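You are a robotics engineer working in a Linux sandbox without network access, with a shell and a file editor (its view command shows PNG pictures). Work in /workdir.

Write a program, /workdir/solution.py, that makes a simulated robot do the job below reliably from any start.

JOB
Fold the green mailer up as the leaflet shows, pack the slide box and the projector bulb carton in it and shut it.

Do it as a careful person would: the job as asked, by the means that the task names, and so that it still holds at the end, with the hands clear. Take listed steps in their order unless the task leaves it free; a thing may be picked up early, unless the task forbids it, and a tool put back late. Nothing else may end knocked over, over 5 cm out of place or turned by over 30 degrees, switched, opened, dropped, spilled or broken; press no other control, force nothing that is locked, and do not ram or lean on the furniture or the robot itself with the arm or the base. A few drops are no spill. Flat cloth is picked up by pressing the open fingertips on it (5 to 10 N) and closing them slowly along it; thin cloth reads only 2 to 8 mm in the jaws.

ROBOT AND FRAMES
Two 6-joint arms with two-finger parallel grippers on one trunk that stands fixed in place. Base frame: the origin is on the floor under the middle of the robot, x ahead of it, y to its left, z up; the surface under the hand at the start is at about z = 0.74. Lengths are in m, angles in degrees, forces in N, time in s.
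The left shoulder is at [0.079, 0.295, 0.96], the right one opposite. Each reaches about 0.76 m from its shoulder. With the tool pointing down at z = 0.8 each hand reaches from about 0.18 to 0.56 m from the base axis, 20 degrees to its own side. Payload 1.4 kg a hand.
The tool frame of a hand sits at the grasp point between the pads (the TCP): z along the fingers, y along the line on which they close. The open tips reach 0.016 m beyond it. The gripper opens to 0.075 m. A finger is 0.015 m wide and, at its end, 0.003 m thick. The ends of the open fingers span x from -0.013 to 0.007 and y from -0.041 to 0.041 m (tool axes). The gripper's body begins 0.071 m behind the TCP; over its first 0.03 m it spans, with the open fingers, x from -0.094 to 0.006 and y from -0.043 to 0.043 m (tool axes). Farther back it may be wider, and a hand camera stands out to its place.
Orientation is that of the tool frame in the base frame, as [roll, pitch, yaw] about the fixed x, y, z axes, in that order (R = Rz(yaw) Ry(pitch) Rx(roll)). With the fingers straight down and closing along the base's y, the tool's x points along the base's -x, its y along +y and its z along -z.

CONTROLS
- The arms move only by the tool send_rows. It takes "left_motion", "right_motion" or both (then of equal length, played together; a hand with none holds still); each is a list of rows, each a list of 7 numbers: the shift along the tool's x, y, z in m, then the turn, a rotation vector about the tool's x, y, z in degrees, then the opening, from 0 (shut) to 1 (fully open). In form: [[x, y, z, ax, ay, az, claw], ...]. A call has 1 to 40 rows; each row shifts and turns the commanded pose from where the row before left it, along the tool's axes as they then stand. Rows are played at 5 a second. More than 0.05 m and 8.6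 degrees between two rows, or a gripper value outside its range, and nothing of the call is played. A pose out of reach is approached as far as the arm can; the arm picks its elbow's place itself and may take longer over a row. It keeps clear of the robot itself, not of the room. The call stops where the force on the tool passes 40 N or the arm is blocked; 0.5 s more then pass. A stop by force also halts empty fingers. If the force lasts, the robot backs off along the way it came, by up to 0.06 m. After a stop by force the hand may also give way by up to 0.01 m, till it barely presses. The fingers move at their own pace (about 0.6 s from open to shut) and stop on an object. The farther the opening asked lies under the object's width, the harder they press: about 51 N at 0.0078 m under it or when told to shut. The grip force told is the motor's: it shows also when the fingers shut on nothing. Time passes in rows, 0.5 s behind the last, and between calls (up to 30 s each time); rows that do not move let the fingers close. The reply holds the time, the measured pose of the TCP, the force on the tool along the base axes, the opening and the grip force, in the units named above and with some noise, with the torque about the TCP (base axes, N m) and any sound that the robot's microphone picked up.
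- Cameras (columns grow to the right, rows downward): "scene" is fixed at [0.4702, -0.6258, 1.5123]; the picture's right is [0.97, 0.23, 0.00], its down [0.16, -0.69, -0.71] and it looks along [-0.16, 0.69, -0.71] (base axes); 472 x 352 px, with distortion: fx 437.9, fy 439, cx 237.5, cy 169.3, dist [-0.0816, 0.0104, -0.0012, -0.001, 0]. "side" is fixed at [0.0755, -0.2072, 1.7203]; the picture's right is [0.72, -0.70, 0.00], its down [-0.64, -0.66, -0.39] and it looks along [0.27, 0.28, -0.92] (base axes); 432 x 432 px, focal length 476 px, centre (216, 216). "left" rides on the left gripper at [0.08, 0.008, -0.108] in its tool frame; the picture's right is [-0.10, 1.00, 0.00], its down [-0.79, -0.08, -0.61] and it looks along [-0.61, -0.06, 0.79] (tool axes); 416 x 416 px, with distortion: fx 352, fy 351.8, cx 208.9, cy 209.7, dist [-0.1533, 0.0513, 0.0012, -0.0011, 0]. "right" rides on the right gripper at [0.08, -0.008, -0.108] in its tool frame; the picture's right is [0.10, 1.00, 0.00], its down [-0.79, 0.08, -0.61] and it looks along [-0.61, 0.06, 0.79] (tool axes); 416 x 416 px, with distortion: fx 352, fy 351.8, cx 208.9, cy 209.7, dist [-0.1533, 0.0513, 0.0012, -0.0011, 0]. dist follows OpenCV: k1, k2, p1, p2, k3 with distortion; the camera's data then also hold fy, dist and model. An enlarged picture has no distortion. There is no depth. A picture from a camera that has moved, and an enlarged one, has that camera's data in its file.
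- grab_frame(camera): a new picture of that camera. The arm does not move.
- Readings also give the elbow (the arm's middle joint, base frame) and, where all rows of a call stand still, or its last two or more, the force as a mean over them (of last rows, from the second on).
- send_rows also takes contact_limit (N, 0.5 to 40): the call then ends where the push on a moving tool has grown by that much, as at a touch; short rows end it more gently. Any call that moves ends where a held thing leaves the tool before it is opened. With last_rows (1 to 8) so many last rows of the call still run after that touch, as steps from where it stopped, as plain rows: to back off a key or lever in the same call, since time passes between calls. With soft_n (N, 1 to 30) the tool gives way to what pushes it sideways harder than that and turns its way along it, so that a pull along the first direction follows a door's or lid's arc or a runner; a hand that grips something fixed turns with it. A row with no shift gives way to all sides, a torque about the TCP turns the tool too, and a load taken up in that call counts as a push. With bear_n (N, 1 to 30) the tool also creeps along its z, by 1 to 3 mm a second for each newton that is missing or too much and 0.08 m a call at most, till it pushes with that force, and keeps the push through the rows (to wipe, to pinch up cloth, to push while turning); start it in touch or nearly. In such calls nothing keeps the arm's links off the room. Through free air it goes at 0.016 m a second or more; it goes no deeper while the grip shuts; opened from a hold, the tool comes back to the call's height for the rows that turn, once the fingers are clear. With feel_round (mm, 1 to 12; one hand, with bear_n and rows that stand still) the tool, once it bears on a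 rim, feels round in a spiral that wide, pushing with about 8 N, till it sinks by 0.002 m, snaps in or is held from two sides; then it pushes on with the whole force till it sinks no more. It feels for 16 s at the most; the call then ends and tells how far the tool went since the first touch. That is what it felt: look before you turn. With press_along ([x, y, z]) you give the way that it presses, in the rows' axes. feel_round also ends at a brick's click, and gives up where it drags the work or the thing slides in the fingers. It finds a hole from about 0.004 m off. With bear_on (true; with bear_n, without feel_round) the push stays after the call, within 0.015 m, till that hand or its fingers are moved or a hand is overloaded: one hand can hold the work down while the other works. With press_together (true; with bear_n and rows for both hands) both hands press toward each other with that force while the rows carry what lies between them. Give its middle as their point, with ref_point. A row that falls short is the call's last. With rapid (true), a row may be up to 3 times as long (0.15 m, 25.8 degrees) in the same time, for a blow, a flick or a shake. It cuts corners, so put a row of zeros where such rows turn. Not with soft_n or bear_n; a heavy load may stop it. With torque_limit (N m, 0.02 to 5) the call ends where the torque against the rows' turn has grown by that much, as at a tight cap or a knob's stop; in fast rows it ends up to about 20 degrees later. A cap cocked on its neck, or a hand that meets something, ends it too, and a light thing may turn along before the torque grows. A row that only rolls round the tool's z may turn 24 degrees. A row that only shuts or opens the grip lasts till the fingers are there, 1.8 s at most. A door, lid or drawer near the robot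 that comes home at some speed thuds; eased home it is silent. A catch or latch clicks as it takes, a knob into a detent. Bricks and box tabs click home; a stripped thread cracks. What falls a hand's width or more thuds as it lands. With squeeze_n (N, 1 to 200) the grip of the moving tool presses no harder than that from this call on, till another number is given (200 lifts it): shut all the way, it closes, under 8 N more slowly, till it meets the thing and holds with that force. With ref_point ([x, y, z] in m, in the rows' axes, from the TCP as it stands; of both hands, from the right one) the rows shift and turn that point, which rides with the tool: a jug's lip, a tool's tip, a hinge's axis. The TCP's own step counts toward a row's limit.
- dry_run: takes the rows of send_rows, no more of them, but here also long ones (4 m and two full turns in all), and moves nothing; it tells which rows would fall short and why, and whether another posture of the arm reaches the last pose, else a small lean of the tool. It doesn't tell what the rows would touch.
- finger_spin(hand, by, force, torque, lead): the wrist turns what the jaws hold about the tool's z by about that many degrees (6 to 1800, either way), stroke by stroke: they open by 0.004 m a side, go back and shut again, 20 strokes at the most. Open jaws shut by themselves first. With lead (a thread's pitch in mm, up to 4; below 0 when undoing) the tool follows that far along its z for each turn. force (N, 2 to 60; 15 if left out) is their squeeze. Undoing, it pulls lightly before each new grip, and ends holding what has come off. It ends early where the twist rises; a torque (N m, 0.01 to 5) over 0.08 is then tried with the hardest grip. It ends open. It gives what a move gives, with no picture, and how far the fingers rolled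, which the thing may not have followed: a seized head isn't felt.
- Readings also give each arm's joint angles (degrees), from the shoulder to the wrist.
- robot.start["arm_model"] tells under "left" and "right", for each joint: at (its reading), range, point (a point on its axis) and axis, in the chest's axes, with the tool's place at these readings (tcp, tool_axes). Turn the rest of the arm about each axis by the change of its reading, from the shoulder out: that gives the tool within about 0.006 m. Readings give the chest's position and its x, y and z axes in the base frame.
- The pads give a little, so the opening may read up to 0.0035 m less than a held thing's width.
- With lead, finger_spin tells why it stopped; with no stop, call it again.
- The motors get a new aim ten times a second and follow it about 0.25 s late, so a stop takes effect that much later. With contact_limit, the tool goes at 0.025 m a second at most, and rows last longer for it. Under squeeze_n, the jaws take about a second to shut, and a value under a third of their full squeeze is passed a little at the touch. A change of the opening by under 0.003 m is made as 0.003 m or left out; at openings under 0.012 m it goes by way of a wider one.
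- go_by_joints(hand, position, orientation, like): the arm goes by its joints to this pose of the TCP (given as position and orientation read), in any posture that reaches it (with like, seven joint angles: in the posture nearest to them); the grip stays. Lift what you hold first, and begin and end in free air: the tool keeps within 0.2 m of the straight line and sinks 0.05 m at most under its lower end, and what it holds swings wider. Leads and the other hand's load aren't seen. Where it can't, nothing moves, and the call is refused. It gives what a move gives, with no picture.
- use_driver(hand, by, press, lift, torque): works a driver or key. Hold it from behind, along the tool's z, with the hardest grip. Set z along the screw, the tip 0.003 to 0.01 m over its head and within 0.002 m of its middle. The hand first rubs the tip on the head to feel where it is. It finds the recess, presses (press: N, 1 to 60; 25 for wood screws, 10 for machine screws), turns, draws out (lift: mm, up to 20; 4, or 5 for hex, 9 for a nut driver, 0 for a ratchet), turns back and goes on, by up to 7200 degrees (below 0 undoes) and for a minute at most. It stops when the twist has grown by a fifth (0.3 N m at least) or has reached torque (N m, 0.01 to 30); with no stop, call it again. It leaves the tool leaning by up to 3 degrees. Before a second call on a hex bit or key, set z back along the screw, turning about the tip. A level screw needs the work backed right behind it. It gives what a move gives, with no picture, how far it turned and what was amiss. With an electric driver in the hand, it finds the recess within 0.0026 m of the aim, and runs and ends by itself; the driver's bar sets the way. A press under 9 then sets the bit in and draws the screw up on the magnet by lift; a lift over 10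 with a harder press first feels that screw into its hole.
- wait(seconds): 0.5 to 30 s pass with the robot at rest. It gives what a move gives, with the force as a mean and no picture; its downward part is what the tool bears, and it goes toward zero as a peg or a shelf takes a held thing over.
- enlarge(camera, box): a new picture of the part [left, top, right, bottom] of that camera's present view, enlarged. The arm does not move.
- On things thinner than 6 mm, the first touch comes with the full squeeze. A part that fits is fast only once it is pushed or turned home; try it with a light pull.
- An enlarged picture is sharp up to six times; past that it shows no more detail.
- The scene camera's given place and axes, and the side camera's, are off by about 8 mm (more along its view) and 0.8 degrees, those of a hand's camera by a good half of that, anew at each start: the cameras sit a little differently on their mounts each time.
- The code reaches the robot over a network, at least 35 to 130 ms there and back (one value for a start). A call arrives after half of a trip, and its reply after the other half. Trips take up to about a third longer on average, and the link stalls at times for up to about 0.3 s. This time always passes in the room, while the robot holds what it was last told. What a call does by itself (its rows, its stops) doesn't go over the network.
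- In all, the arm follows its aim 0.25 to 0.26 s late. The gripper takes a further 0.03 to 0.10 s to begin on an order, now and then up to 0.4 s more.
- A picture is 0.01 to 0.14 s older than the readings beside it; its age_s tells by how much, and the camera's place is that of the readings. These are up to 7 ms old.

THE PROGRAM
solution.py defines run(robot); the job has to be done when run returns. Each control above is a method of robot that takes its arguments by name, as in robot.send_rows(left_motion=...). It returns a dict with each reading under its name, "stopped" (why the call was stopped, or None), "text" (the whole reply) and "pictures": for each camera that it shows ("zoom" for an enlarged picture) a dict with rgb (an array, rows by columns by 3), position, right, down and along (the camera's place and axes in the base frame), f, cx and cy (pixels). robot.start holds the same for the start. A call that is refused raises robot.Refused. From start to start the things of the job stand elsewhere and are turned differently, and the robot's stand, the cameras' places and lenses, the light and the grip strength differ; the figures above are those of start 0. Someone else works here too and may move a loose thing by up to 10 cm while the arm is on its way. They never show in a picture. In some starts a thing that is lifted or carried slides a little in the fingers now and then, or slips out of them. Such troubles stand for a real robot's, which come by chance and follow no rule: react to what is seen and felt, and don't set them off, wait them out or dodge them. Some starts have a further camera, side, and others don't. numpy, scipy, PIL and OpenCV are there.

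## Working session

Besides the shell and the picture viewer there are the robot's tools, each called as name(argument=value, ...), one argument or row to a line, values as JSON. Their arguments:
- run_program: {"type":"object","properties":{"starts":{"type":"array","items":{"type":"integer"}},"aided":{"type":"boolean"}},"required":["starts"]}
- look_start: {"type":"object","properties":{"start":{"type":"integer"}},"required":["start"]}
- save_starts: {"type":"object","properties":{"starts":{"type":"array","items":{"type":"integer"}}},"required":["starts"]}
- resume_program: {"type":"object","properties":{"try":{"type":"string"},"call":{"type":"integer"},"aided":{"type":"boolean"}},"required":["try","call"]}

Start 0 reads:
time: 0.0
left_position: [0.3246, 0.2273, 1.0137]
left_orientation: [179.7, 0.1, -179.9]
left_contact_force: [-1.2, 0.6, 0.1]
left_wrist_torque: [0.0, 0.01, -0.02]
left_finger_gap: 0.0749
left_grip_force: 0.1
left_joint angles: [13.5, 10.2, 0.0, 85.7, 84.0, 90.3, 13.6]
left_elbow: [0.1251, 0.2839, 1.2201]
right_position: [0.2897, -0.4192, 0.9826]
right_orientation: [-179.1, -0.3, 179.9]
right_contact_force: [-0.4, -0.6, 0.1]
right_wrist_torque: [-0.01, -0.03, 0.02]
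right_finger_gap: 0.0749
right_grip_force: 0.0
right_joint angles: [-23.1, 5.6, 0.0, 98.2, 76.1, 90.9, -22.9]
right_elbow: [0.1018, -0.3181, 1.2231]
chest position: [-0.0002, 0.0, 0.9601]
chest axes: [[1.0, 0.0004, 0.0], [-0.0004, 1.0, 0.0], [0.0, 0.0, 1.0]]
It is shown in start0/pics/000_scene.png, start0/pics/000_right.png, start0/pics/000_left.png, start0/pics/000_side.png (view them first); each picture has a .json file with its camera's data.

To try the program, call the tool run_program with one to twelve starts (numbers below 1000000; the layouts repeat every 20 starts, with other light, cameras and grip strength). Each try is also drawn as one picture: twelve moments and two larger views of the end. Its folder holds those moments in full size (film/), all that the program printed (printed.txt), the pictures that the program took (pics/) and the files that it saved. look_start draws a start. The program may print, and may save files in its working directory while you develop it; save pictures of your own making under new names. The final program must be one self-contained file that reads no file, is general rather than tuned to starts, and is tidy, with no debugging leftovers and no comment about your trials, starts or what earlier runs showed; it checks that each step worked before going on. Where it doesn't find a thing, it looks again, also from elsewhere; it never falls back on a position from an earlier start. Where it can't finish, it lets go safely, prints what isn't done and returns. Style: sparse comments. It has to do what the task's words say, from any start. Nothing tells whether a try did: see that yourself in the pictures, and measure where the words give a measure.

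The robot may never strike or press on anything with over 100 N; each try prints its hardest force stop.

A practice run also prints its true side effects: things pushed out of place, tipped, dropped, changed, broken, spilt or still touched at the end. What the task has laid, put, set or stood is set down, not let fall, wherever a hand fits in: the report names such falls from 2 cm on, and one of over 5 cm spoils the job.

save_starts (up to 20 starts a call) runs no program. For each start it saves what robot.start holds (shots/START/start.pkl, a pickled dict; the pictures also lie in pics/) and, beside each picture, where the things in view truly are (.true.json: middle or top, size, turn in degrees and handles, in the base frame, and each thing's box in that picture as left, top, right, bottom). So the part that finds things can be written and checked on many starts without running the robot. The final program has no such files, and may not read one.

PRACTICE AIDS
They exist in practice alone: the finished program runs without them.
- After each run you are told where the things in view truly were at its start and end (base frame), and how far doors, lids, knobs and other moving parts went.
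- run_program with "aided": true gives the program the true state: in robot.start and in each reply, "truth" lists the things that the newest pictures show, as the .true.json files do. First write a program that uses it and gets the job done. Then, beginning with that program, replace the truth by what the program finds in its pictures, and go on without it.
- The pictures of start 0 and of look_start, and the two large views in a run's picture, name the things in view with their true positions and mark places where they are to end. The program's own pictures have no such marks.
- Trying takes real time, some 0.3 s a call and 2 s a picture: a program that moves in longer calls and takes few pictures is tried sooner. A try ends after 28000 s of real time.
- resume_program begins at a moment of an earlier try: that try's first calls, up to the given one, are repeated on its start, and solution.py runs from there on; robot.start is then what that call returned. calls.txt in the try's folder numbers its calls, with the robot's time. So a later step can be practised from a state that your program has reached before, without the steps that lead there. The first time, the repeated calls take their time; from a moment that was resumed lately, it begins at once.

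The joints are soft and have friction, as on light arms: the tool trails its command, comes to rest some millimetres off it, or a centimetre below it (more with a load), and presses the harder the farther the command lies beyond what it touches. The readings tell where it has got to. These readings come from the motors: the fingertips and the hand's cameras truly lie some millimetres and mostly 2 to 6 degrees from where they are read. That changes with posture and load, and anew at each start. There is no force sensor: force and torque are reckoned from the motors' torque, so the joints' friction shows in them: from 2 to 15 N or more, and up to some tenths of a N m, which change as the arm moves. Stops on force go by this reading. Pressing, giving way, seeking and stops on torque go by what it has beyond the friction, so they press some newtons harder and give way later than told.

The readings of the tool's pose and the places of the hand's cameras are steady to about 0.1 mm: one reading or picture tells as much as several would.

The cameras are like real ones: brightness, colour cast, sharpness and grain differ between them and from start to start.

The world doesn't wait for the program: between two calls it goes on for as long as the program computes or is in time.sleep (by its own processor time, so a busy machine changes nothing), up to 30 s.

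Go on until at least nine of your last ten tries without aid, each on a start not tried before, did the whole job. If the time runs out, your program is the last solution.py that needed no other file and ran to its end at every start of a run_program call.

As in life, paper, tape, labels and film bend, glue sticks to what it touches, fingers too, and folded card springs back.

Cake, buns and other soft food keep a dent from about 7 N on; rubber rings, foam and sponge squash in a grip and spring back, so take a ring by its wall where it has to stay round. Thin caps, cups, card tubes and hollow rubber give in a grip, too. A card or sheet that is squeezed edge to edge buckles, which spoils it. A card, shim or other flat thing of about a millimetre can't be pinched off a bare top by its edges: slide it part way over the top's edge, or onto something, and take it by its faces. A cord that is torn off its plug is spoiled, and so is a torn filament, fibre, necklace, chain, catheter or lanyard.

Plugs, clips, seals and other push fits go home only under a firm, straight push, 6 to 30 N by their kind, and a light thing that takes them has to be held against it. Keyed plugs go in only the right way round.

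```bash
cd /workdir; ls -laR . | head -60; nproc; free -g; python3 -c "import numpy, scipy, cv2, PIL, sys; print(sys.version, numpy.__version__, scipy.__version__, cv2.__version__)"; for f in start0/pics/*.json; do echo $f; cat $f; echo; done
```

```text
.:
total 16
drwxr-xr-x  4 agent agent 4096 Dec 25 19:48 .
drwxr-xr-x 22 root  root  4096 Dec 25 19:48 ..
drwxr-xr-x  2 agent agent 4096 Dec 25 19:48 pics
drwxr-xr-x  3 agent agent 4096 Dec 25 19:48 start0

./pics:
total 8
drwxr-xr-x 2 agent agent 4096 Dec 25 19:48 .
drwxr-xr-x 4 agent agent 4096 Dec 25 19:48 ..

./start0:
total 12
drwxr-xr-x 3 agent agent 4096 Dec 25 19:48 .
drwxr-xr-x 4 agent agent 4096 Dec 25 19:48 ..
drwxr-xr-x 2 agent agent 4096 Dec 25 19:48 pics

./start0/pics:
total 1100
drwxr-xr-x 2 agent agent   4096 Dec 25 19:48 .
drwxr-xr-x 3 agent agent   4096 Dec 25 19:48 ..
-rw-r--r-- 1 agent agent    278 Jan  1  1970 000_left.json
-rw-r--r-- 1 agent agent 268359 Jan  1  1970 000_left.png
-rw-r--r-- 1 agent agent    279 Jan  1  1970 000_right.json
-rw-r--r-- 1 agent agent 215915 Jan  1  1970 000_right.png
-rw-r--r-- 1 agent agent    276 Jan  1  1970 000_scene.json
-rw-r--r-- 1 agent agent 272194 Jan  1  1970 000_scene.png
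-rw-r--r-- 1 agent agent    197 Jan  1  1970 000_side.json
-rw-r--r-- 1 agent agent 338687 Jan  1  1970 000_side.png
2
               total        used        free      shared  buff/cache   available
Mem:               3           0           3           0           0           3
Swap:              0           0           0
3.13.15 (main, Aug  5 2026, 12:25:43) [GCC 15.3.0] 2.3.5 1.16.1 4.12.0
start0/pics/000_left.json
{"position": [0.2444, 0.2344, 1.1222], "right": [0.0942, 0.9955, 0.0055], "down": [0.7859, -0.0777, 0.6134], "along": [0.6111, -0.0535, -0.7897], "f": 352.0, "cx": 208.9, "cy": 209.7, "fy": 351.8, "dist": [-0.1533, 0.0513, 0.0012, -0.0011, 0], "model": "radial", "age_s": 0.046}
start0/pics/000_right.json
{"position": [0.2106, -0.4254, 1.0908], "right": [-0.0967, 0.9952, -0.0148], "down": [0.7898, 0.0857, 0.6074], "along": [0.6057, 0.0471, -0.7943], "f": 352.0, "cx": 208.9, "cy": 209.7, "fy": 351.8, "dist": [-0.1533, 0.0513, 0.0012, -0.0011, 0], "model": "radial", "age_s": 0.029}
start0/pics/000_scene.json
{"position": [0.4702, -0.6258, 1.5123], "right": [0.9741, 0.226, 0.0], "down": [0.1593, -0.6868, -0.7092], "along": [-0.1603, 0.6908, -0.7051], "f": 437.9, "cx": 237.5, "cy": 169.3, "fy": 439.0, "dist": [-0.0816, 0.0104, -0.0012, -0.001, 0], "model": "radial", "age_s": 0.039}
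start0/pics/000_side.json
{"position": [0.0755, -0.2072, 1.7203], "right": [0.7176, -0.6964, 0.0], "down": [-0.6407, -0.6603, -0.3918], "along": [0.2729, 0.2812, -0.92], "f": 476.3, "cx": 216.0, "cy": 216.0, "age_s": 0.044}
```

View /workdir/start0/pics/000_scene.png

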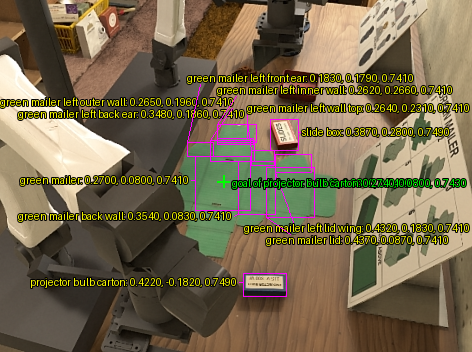

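View /workdir/start0/pics/000_right.png

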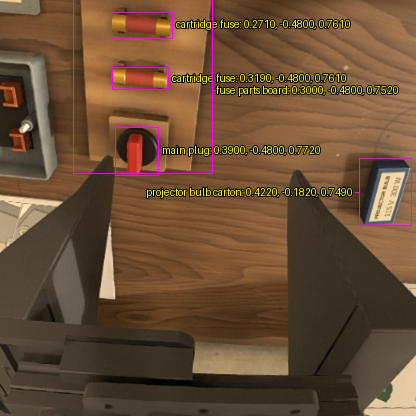

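View /workdir/start0/pics/000_left.png

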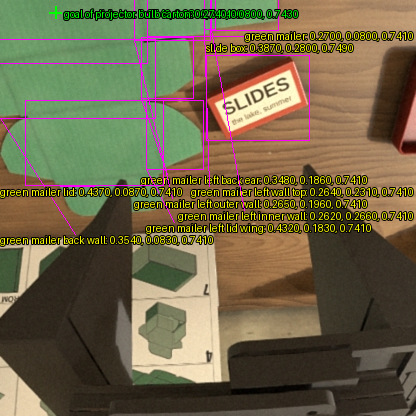

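View /workdir/start0/pics/000_side.png

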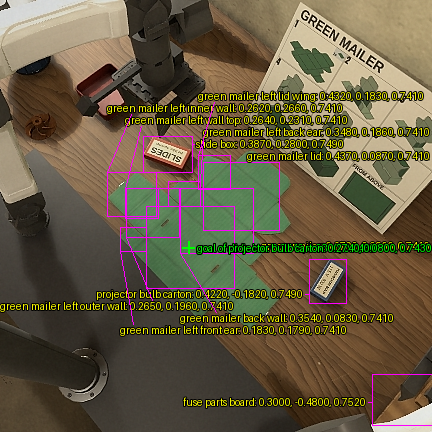

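save_starts(
  starts=[0,1,2,3,4,5,6,7,8,9,10,11,12,13,14,15,16,17,18,19],
)

```text
shots/0: start.pkl, pics/000_scene.true.json, pics/000_right.true.json, pics/000_left.true.json, pics/000_side.true.json
shots/1: start.pkl, pics/000_scene.true.json, pics/000_right.true.json, pics/000_left.true.json, pics/000_side.true.json
shots/2: start.pkl, pics/000_scene.true.json, pics/000_right.true.json, pics/000_left.true.json, pics/000_side.true.json
shots/3: start.pkl, pics/000_scene.true.json, pics/000_right.true.json, pics/000_left.true.json, pics/000_side.true.json
shots/4: start.pkl, pics/000_scene.true.json, pics/000_right.true.json, pics/000_left.true.json, pics/000_side.true.json
shots/5: start.pkl, pics/000_scene.true.json, pics/000_right.true.json, pics/000_left.true.json, pics/000_side.true.json
shots/6: start.pkl, pics/000_scene.true.json, pics/000_right.true.json, pics/000_left.true.json, pics/000_side.true.json
shots/7: start.pkl, pics/000_scene.true.json, pics/000_right.true.json, pics/000_left.true.json, pics/000_side.true.json
shots/8: start.pkl, pics/000_scene.true.json, pics/000_right.true.json, pics/000_left.true.json, pics/000_side.true.json
shots/9: start.pkl, pics/000_scene.true.json, pics/000_right.true.json, pics/000_left.true.json, pics/000_side.true.json
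shots/10: start.pkl, pics/000_scene.true.json, pics/000_right.true.json, pics/000_left.true.json, pics/000_side.true.json
shots/11: start.pkl, pics/000_scene.true.json, pics/000_right.true.json, pics/000_left.true.json, pics/000_side.true.json
shots/12: start.pkl, pics/000_scene.true.json, pics/000_right.true.json, pics/000_left.true.json, pics/000_side.true.json
shots/13: start.pkl, pics/000_scene.true.json, pics/000_right.true.json, pics/000_left.true.json, pics/000_side.true.json
shots/14: start.pkl, pics/000_scene.true.json, pics/000_right.true.json, pics/000_left.true.json, pics/000_side.true.json
shots/15: start.pkl, pics/000_scene.true.json, pics/000_right.true.json, pics/000_left.true.json, pics/000_side.true.json
shots/16: start.pkl, pics/000_scene.true.json, pics/000_right.true.json, pics/000_left.true.json, pics/000_side.true.json
shots/17: start.pkl, pics/000_scene.true.json, pics/000_right.true.json, pics/000_left.true.json, pics/000_side.true.json
shots/18: start.pkl, pics/000_scene.true.json, pics/000_right.true.json, pics/000_left.true.json, pics/000_side.true.json
shots/19: start.pkl, pics/000_scene.true.json, pics/000_right.true.json, pics/000_left.true.json, pics/000_side.true.json
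```

```bash
cd /workdir; ls shots/0 shots/0/pics; for c in scene side left right; do echo == $c; cat shots/0/pics/000_$c.true.json; echo; done; python3 -c "
import pickle
s=pickle.load(open('shots/0/start.pkl','rb'))
for k,v in s.items():
    if k=='pictures':
        for c,p in v.items(): print(c,{a:(b if a!='rgb' else b.shape) for a,b in p.items()})
    else: print(k,':',v)
"
```

```text
shots/0:
pics
start.pkl

shots/0/pics:
000_left.json
000_left.png
000_left.true.json
000_right.json
000_right.png
000_right.true.json
000_scene.json
000_scene.png
000_scene.true.json
000_side.json
000_side.png
000_side.true.json
== scene
{"time_s": 0.0, "things": [{"name": "green mailer", "centre": [0.27, 0.08, 0.741], "size": [0.166, 0.103, 0.003], "yaw": -87.0, "tilt": 0, "foot_top_z": [0.74, 0.743], "box": [195, 156, 250, 210]}, {"name": "slide box", "centre": [0.387, 0.28, 0.749], "size": [0.1, 0.054, 0.019], "yaw": 113.0, "tilt": 0, "foot_top_z": [0.74, 0.759], "box": [270, 119, 298, 150]}, {"name": "green mailer inside", "top": [0.274, 0.08, 0.743], "size": [0.122, 0.076], "yaw": -87.0}, {"name": "projector bulb carton", "centre": [0.422, -0.182, 0.749], "size": [0.085, 0.04, 0.019], "yaw": -169.0, "tilt": 0, "foot_top_z": [0.74, 0.759], "box": [243, 273, 286, 296]}, {"name": "cartridge fuse", "centre": [0.271, -0.48, 0.761], "size": [0.051, 0.014, 0.014], "yaw": -90.0, "tilt": 8, "foot_top_z": [0.753, 0.769]}, {"name": "cartridge fuse", "centre": [0.319, -0.48, 0.761], "size": [0.051, 0.014, 0.014], "yaw": -90.0, "tilt": 8, "foot_top_z": [0.753, 0.769]}, {"name": "main plug", "centre": [0.39, -0.48, 0.772], "size": [0.043, 0.043, 0.044], "yaw": -90.0, "tilt": 0, "foot_top_z": [0.75, 0.794]}, {"name": "fuse parts board", "centre": [0.3, -0.48, 0.752], "size": [0.116, 0.25, 0.024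], "yaw": -90.0, "tilt": 0, "foot_top_z": [0.74, 0.764]}, {"name": "green mailer left back ear", "centre": [0.348, 0.186, 0.741], "handles": [[0.344, 0.202, 0.741]], "moves": "turns", "axis": [1.0, 0.04, 0.0], "pivot": [0.351, 0.163, 0.741], "now": 0.0, "shut_open": [90.0, 0.0], "box": [251, 150, 274, 165]}, {"name": "green mailer left wall top", "centre": [0.264, 0.231, 0.741], "moves": "turns", "axis": [1.0, 0.04, 0.0], "pivot": [0.264, 0.228, 0.741], "now": -0.0, "shut_open": [90.0, 0.0], "box": [217, 138, 253, 144]}, {"name": "green mailer left outer wall", "centre": [0.265, 0.196, 0.741], "moves": "turns", "axis": [1.0, 0.04, 0.0], "pivot": [0.267, 0.163, 0.741], "now": -0.0, "shut_open": [90.0, 0.0], "box": [210, 140, 254, 161]}, {"name": "green mailer left inner wall", "centre": [0.262, 0.266, 0.741], "handles": [[0.261, 0.291, 0.741]], "moves": "turns", "axis": [1.0, 0.04, 0.0], "pivot": [0.263, 0.235, 0.741], "now": -0.0, "shut_open": [90.0, 0.0], "box": [217, 124, 256, 142]}, {"name": "green mailer left lid wing", "centre": [0.432, 0.183, 0.741], "handles": [[0.441, 0.207, 0.741]], "moves": "turns", "axis": [1.0, 0.04, 0.0], "pivot": [0.432, 0.159, 0.741], "now": 0.0, "shut_open": [90.0, 0.0], "box": [275, 154, 311, 172]}, {"name": "green mailer back wall", "centre": [0.354, 0.083, 0.741], "moves": "turns", "axis": [0.04, -1.0, 0.0], "pivot": [0.322, 0.082, 0.741], "now": -0.0, "shut_open": [90.0, 0.0], "box": [238, 161, 275, 214]}, {"name": "green mailer left front ear", "centre": [0.183, 0.179, 0.741], "handles": [[0.186, 0.196, 0.741]], "moves": "turns", "axis": [1.0, 0.04, 0.0], "pivot": [0.182, 0.156, 0.741], "now": -0.0, "shut_open": [90.0, 0.0], "box": [187, 142, 213, 156]}, {"name": "green mailer lid", "centre": [0.437, 0.087, 0.741], "moves": "turns",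 "axis": [0.04, -1.0, 0.0], "pivot": [0.387, 0.085, 0.741], "now": -0.0, "shut_open": [90.0, 0.0], "box": [266, 167, 314, 217]}]}
== side
{"time_s": 0.0, "things": [{"name": "green mailer", "centre": [0.27, 0.08, 0.741], "size": [0.166, 0.103, 0.003], "yaw": -87.0, "tilt": 0, "foot_top_z": [0.74, 0.743], "box": [146, 206, 234, 288]}, {"name": "slide box", "centre": [0.387, 0.28, 0.749], "size": [0.1, 0.054, 0.019], "yaw": 113.0, "tilt": 0, "foot_top_z": [0.74, 0.759], "box": [143, 136, 192, 172]}, {"name": "green mailer inside", "top": [0.274, 0.08, 0.743], "size": [0.122, 0.076], "yaw": -87.0}, {"name": "projector bulb carton", "centre": [0.422, -0.182, 0.749], "size": [0.085, 0.04, 0.019], "yaw": -169.0, "tilt": 0, "foot_top_z": [0.74, 0.759], "box": [309, 259, 346, 303]}, {"name": "cartridge fuse", "centre": [0.271, -0.48, 0.761], "size": [0.051, 0.014, 0.014], "yaw": -90.0, "tilt": 8, "foot_top_z": [0.753, 0.769]}, {"name": "cartridge fuse", "centre": [0.319, -0.48, 0.761], "size": [0.051, 0.014, 0.014], "yaw": -90.0, "tilt": 8, "foot_top_z": [0.753, 0.769]}, {"name": "main plug", "centre": [0.39, -0.48, 0.772], "size": [0.043, 0.043, 0.044], "yaw": -90.0, "tilt": 0, "foot_top_z": [0.75, 0.794]}, {"name": "fuse parts board", "centre": [0.3, -0.48, 0.752], "size": [0.116, 0.25, 0.024], "yaw": -90.0, "tilt": 0, "foot_top_z": [0.74, 0.764], "box": [372, 374, 432, 425]}, {"name": "green mailer left back ear", "centre": [0.348, 0.186, 0.741], "handles": [[0.344, 0.202, 0.741]], "moves": "turns", "axis": [1.0, 0.04, 0.0], "pivot": [0.351, 0.163, 0.741], "now": 0.0, "shut_open": [90.0, 0.0], "box": [168, 181, 200, 206]}, {"name": "green mailer left wall top", "centre": [0.264, 0.231, 0.741], "moves": "turns", "axis": [1.0, 0.04, 0.0], "pivot": [0.264, 0.228, 0.741], "now":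 -0.0, "shut_open": [90.0, 0.0], "box": [125, 188, 158, 218]}, {"name": "green mailer left outer wall", "centre": [0.265, 0.196, 0.741], "moves": "turns", "axis": [1.0, 0.04, 0.0], "pivot": [0.267, 0.163, 0.741], "now": -0.0, "shut_open": [90.0, 0.0], "box": [126, 188, 179, 237]}, {"name": "green mailer left inner wall", "centre": [0.262, 0.266, 0.741], "handles": [[0.261, 0.291, 0.741]], "moves": "turns", "axis": [1.0, 0.04, 0.0], "pivot": [0.263, 0.235, 0.741], "now": -0.0, "shut_open": [90.0, 0.0], "box": [107, 172, 156, 216]}, {"name": "green mailer left lid wing", "centre": [0.432, 0.183, 0.741], "handles": [[0.441, 0.207, 0.741]], "moves": "turns", "axis": [1.0, 0.04, 0.0], "pivot": [0.432, 0.159, 0.741], "now": 0.0, "shut_open": [90.0, 0.0], "box": [198, 155, 230, 189]}, {"name": "green mailer back wall", "centre": [0.354, 0.083, 0.741], "moves": "turns", "axis": [0.04, -1.0, 0.0], "pivot": [0.322, 0.082, 0.741], "now": -0.0, "shut_open": [90.0, 0.0], "box": [180, 188, 253, 253]}, {"name": "green mailer left front ear", "centre": [0.183, 0.179, 0.741], "handles": [[0.186, 0.196, 0.741]], "moves": "turns", "axis": [1.0, 0.04, 0.0], "pivot": [0.182, 0.156, 0.741], "now": -0.0, "shut_open": [90.0, 0.0], "box": [120, 227, 146, 251]}, {"name": "green mailer lid", "centre": [0.437, 0.087, 0.741], "moves": "turns", "axis": [0.04, -1.0, 0.0], "pivot": [0.387, 0.085, 0.741], "now": -0.0, "shut_open": [90.0, 0.0], "box": [203, 162, 279, 230]}]}
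== left
{"time_s": 0.0, "things": [{"name": "green mailer", "centre": [0.27, 0.08, 0.741], "size": [0.166, 0.103, 0.003], "yaw": -87.0, "tilt": 0, "foot_top_z": [0.74, 0.743], "box": [-8, -10, 147, 63]}, {"name": "slide box", "centre": [0.387, 0.28, 0.749], "size": [0.1, 0.054, 0.019], "yaw": 113.0, "tilt": 0, "foot_top_z": [0.74, 0.759], "box": [206, 55, 309, 140]}, {"name": "green mailer inside", "top": [0.274, 0.08, 0.743], "size": [0.122, 0.076], "yaw": -87.0}, {"name": "projector bulb carton", "centre": [0.422, -0.182, 0.749], "size": [0.085, 0.04, 0.019], "yaw": -169.0, "tilt": 0, "foot_top_z": [0.74, 0.759]}, {"name": "cartridge fuse", "centre": [0.271, -0.48, 0.761], "size": [0.051, 0.014, 0.014], "yaw": -90.0, "tilt": 8, "foot_top_z": [0.753, 0.769]}, {"name": "cartridge fuse", "centre": [0.319, -0.48, 0.761], "size": [0.051, 0.014, 0.014], "yaw": -90.0, "tilt": 8, "foot_top_z": [0.753, 0.769]}, {"name": "main plug", "centre": [0.39, -0.48, 0.772], "size": [0.043, 0.043, 0.044], "yaw": -90.0, "tilt": 0, "foot_top_z": [0.75, 0.794]}, {"name": "fuse parts board", "centre": [0.3, -0.48, 0.752], "size": [0.116, 0.25, 0.024], "yaw": -90.0, "tilt": 0, "foot_top_z": [0.74, 0.764]}, {"name": "green mailer left back ear", "centre": [0.348, 0.186, 0.741], "handles": [[0.344, 0.202, 0.741]], "moves": "turns", "axis": [1.0, 0.04, 0.0], "pivot": [0.351, 0.163, 0.741], "now": 0.0, "shut_open": [90.0, 0.0], "box": [141, 37, 193, 98]}, {"name": "green mailer left wall top", "centre": [0.264, 0.231, 0.741], "moves": "turns", "axis": [1.0, 0.04, 0.0], "pivot": [0.264, 0.228, 0.741], "now": -0.0, "shut_open": [90.0, 0.0], "box": [204, -11, 215, 29]}, {"name": "green mailer left outer wall", "centre": [0.265, 0.196, 0.741], "moves": "turns", "axis": [1.0, 0.04, 0.0], "pivot": [0.267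, 0.163, 0.741], "now": -0.0, "shut_open": [90.0, 0.0], "box": [134, -11, 210, 40]}, {"name": "green mailer left inner wall", "centre": [0.262, 0.266, 0.741], "handles": [[0.261, 0.291, 0.741]], "moves": "turns", "axis": [1.0, 0.04, 0.0], "pivot": [0.263, 0.235, 0.741], "now": -0.0, "shut_open": [90.0, 0.0], "box": [211, -11, 278, 30]}, {"name": "green mailer left lid wing", "centre": [0.432, 0.183, 0.741], "handles": [[0.441, 0.207, 0.741]], "moves": "turns", "axis": [1.0, 0.04, 0.0], "pivot": [0.432, 0.159, 0.741], "now": 0.0, "shut_open": [90.0, 0.0], "box": [146, 100, 203, 169]}, {"name": "green mailer back wall", "centre": [0.354, 0.083, 0.741], "moves": "turns", "axis": [0.04, -1.0, 0.0], "pivot": [0.322, 0.082, 0.741], "now": -0.0, "shut_open": [90.0, 0.0], "box": [-5, 39, 155, 118]}, {"name": "green mailer left front ear", "centre": [0.183, 0.179, 0.741], "handles": [[0.186, 0.196, 0.741]], "moves": "turns", "axis": [1.0, 0.04, 0.0], "pivot": [0.182, 0.156, 0.741], "now": -0.0, "shut_open": [90.0, 0.0]}, {"name": "green mailer lid", "centre": [0.437, 0.087, 0.741], "moves": "turns", "axis": [0.04, -1.0, 0.0], "pivot": [0.387, 0.085, 0.741], "now": -0.0, "shut_open": [90.0, 0.0], "box": [25, 100, 163, 185]}]}
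== right
{"time_s": 0.0, "things": [{"name": "green mailer", "centre": [0.27, 0.08, 0.741], "size": [0.166, 0.103, 0.003], "yaw": -87.0, "tilt": 0, "foot_top_z": [0.74, 0.743]}, {"name": "slide box", "centre": [0.387, 0.28, 0.749], "size": [0.1, 0.054, 0.019], "yaw": 113.0, "tilt": 0, "foot_top_z": [0.74, 0.759]}, {"name": "green mailer inside", "top": [0.274, 0.08, 0.743], "size": [0.122, 0.076], "yaw": -87.0}, {"name": "projector bulb carton", "centre": [0.422, -0.182, 0.749], "size": [0.085, 0.04, 0.019], "yaw": -169.0, "tilt": 0, "foot_top_z": [0.74, 0.759], "box": [359, 158, 411, 225]}, {"name": "cartridge fuse", "centre": [0.271, -0.48, 0.761], "size": [0.051, 0.014, 0.014], "yaw": -90.0, "tilt": 8, "foot_top_z": [0.753, 0.769], "box": [111, 12, 172, 38]}, {"name": "cartridge fuse", "centre": [0.319, -0.48, 0.761], "size": [0.051, 0.014, 0.014], "yaw": -90.0, "tilt": 8, "foot_top_z": [0.753, 0.769], "box": [112, 67, 168, 89]}, {"name": "main plug", "centre": [0.39, -0.48, 0.772], "size": [0.043, 0.043, 0.044], "yaw": -90.0, "tilt": 0, "foot_top_z": [0.75, 0.794], "box": [115, 127, 158, 175]}, {"name": "fuse parts board", "centre": [0.3, -0.48, 0.752], "size": [0.116, 0.25, 0.024], "yaw": -90.0, "tilt": 0, "foot_top_z": [0.74, 0.764], "box": [73, -11, 212, 173]}, {"name": "green mailer left back ear", "centre": [0.348, 0.186, 0.741], "handles": [[0.344, 0.202, 0.741]], "moves": "turns", "axis": [1.0, 0.04, 0.0], "pivot": [0.351, 0.163, 0.741], "now": 0.0, "shut_open": [90.0, 0.0]}, {"name": "green mailer left wall top", "centre": [0.264, 0.231, 0.741], "moves": "turns", "axis": [1.0, 0.04, 0.0], "pivot": [0.264, 0.228, 0.741], "now": -0.0, "shut_open": [90.0, 0.0]}, {"name": "green mailer left outer wall", "centre": [0.265, 0.196, 0.741], "moves": "turns", "axis": [1.0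, 0.04, 0.0], "pivot": [0.267, 0.163, 0.741], "now": -0.0, "shut_open": [90.0, 0.0]}, {"name": "green mailer left inner wall", "centre": [0.262, 0.266, 0.741], "handles": [[0.261, 0.291, 0.741]], "moves": "turns", "axis": [1.0, 0.04, 0.0], "pivot": [0.263, 0.235, 0.741], "now": -0.0, "shut_open": [90.0, 0.0]}, {"name": "green mailer left lid wing", "centre": [0.432, 0.183, 0.741], "handles": [[0.441, 0.207, 0.741]], "moves": "turns", "axis": [1.0, 0.04, 0.0], "pivot": [0.432, 0.159, 0.741], "now": 0.0, "shut_open": [90.0, 0.0]}, {"name": "green mailer back wall", "centre": [0.354, 0.083, 0.741], "moves": "turns", "axis": [0.04, -1.0, 0.0], "pivot": [0.322, 0.082, 0.741], "now": -0.0, "shut_open": [90.0, 0.0]}, {"name": "green mailer left front ear", "centre": [0.183, 0.179, 0.741], "handles": [[0.186, 0.196, 0.741]], "moves": "turns", "axis": [1.0, 0.04, 0.0], "pivot": [0.182, 0.156, 0.741], "now": -0.0, "shut_open": [90.0, 0.0]}, {"name": "green mailer lid", "centre": [0.437, 0.087, 0.741], "moves": "turns", "axis": [0.04, -1.0, 0.0], "pivot": [0.387, 0.085, 0.741], "now": -0.0, "shut_open": [90.0, 0.0]}]}
stopped : None
text : time: 0.0
left_position: [0.3246, 0.2273, 1.0137]
left_orientation: [179.7, 0.1, -179.9]
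left_contact_force: [-1.2, 0.6, 0.1]
left_wrist_torque: [0.0, 0.01, -0.02]
left_finger_gap: 0.0749
left_grip_force: 0.1
left_joint angles: [13.5, 10.2, 0.0, 85.7, 84.0, 90.3, 13.6]
left_elbow: [0.1251, 0.2839, 1.2201]
right_position: [0.2897, -0.4192, 0.9826]
right_orientation: [-179.1, -0.3, 179.9]
right_contact_force: [-0.4, -0.6, 0.1]
right_wrist_torque: [-0.01, -0.03, 0.02]
right_finger_gap: 0.0749
right_grip_force: 0.0
right_joint angles: [-23.1, 5.6, 0.0, 98.2, 76.1, 90.9, -22.9]
right_elbow: [0.1018, -0.3181, 1.2231]
chest position: [-0.0002, 0.0, 0.9601]
chest axes: [[1.0, 0.0004, 0.0], [-0.0004, 1.0, 0.0], [0.0, 0.0, 1.0]]
time : 0.0
left_position : [0.3246, 0.2273, 1.0137]
left_orientation : [179.7, 0.1, -179.9]
left_contact_force : [-1.2, 0.6, 0.1]
left_wrist_torque : [0.0, 0.01, -0.02]
left_finger_gap : 0.0749
left_grip_force : 0.1
left_joint angles : [13.5, 10.2, 0.0, 85.7, 84.0, 90.3, 13.6]
left_elbow : [0.1251, 0.2839, 1.2201]
right_position : [0.2897, -0.4192, 0.9826]
right_orientation : [-179.1, -0.3, 179.9]
right_contact_force : [-0.4, -0.6, 0.1]
right_wrist_torque : [-0.01, -0.03, 0.02]
right_finger_gap : 0.0749
right_grip_force : 0.0
right_joint angles : [-23.1, 5.6, 0.0, 98.2, 76.1, 90.9, -22.9]
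right_elbow : [0.1018, -0.3181, 1.2231]
chest position : [-0.0002, 0.0, 0.9601]
chest axes : [[1.0, 0.0004, 0.0], [-0.0004, 1.0, 0.0], [0.0, 0.0, 1.0]]
scene {'position': array([ 0.4702, -0.6258,  1.5123]), 'right': array([0.9741, 0.226 , 0.    ]), 'down': array([ 0.1593, -0.6868, -0.7092]), 'along': array([-0.1603,  0.6908, -0.7051]), 'f': 437.9, 'cx': 237.5, 'cy': 169.3, 'fy': 439.0, 'dist': array([-0.0816,  0.0104, -0.0012, -0.001 ,  0.    ]), 'model': 'radial', 'age_s': 0.039, 'rgb': (352, 472, 3)}
right {'position': array([ 0.2106, -0.4254,  1.0908]), 'right': array([-0.0967,  0.9952, -0.0148]), 'down': array([0.7898, 0.0857, 0.6074]), 'along': array([ 0.6057,  0.0471, -0.7943]), 'f': 352.0, 'cx': 208.9, 'cy': 209.7, 'fy': 351.8, 'dist': array([-0.1533,  0.0513,  0.0012, -0.0011,  0.    ]), 'model': 'radial', 'age_s': 0.029, 'rgb': (416, 416, 3)}
left {'position': array([0.2444, 0.2344, 1.1222]), 'right': array([0.0942, 0.9955, 0.0055]), 'down': array([ 0.7859, -0.0777,  0.6134]), 'along': array([ 0.6111, -0.0535, -0.7897]), 'f': 352.0, 'cx': 208.9, 'cy': 209.7, 'fy': 351.8, 'dist': array([-0.1533,  0.0513,  0.0012, -0.0011,  0.    ]), 'model': 'radial', 'age_s': 0.046, 'rgb': (416, 416, 3)}
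side {'position': array([ 0.0755, -0.2072,  1.7203]), 'right': array([ 0.7176, -0.6964,  0.    ]), 'down': array([-0.6407, -0.6603, -0.3918]), 'along': array([ 0.2729,  0.2812, -0.92  ]), 'f': 476.3, 'cx': 216.0, 'cy': 216.0, 'age_s': 0.044, 'rgb': (432, 432, 3)}
arm_model : {'left': {'at': [13.47, 10.2, 0.0, 85.73, 84.0, 90.29, 13.56], 'range': [[-148.0, 173.0], [-88.0, 118.0], [0.0, 0.0], [2.0, 175.0], [-88.0, 88.0], [2.0, 178.0], [-118.0, 118.0]], 'point': [[0.06, 0.3, -0.0409], [0.0794, 0.2953, 0.0], [0.0794, 0.2953, 0.0], [0.1249, 0.2844, 0.2598], [0.3679, 0.2262, 0.2942], [0.4065, 0.217, 0.2202], [0.3681, 0.2264, 0.1849]], 'axis': [[0.0, 0.0, -1.0], [0.2329, 0.9725, 0.0], [0.0, 0.0, 0.0], [0.2329, 0.9725, 0.0], [0.2329, 0.9725, 0.0], [0.9725, -0.2329, 0.0012], [-0.0023, -0.0047, 1.0]], 'slides': [False, False, False, False, False, False, False], 'tcp': [0.3244, 0.2269, 0.0538], 'tool_axes': [[-1.0, -0.0017, -0.0023], [-0.0017, 1.0, 0.0047], [0.0023, 0.0047, -1.0]]}, 'right': {'at': [-23.06, 5.57, 0.0, 98.2, 76.11, 90.94, -22.92], 'range': [[-148.0, 173.0], [-88.0, 118.0], [0.0, 0.0], [2.0, 175.0], [-88.0, 88.0], [2.0, 178.0], [-118.0, 118.0]], 'point': [[0.06, -0.3, -0.0409], [0.0784, -0.3078, 0.0], [0.0784, -0.3078, 0.0], [0.102, -0.3178, 0.2628], [0.3341, -0.4166, 0.2627], [0.3705, -0.4322, 0.1888], [0.334, -0.4173, 0.1535]], 'axis': [[0.0, 0.0, 1.0], [0.3917, 0.9201, 0.0], [0.0, 0.0, 0.0], [0.3917, 0.9201, 0.0], [0.3917, 0.9201, 0.0], [-0.9201, 0.3917, -0.0022], [-0.0044, -0.016, -0.9999]], 'slides': [False, False, False, False, False, False, False], 'tcp': [0.2895, -0.4193, 0.0227], 'tool_axes': [[-1.0, 0.0025, 0.0044], [0.0024, 0.9999, -0.0161], [-0.0044, -0.016, -0.9999]]}}
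```

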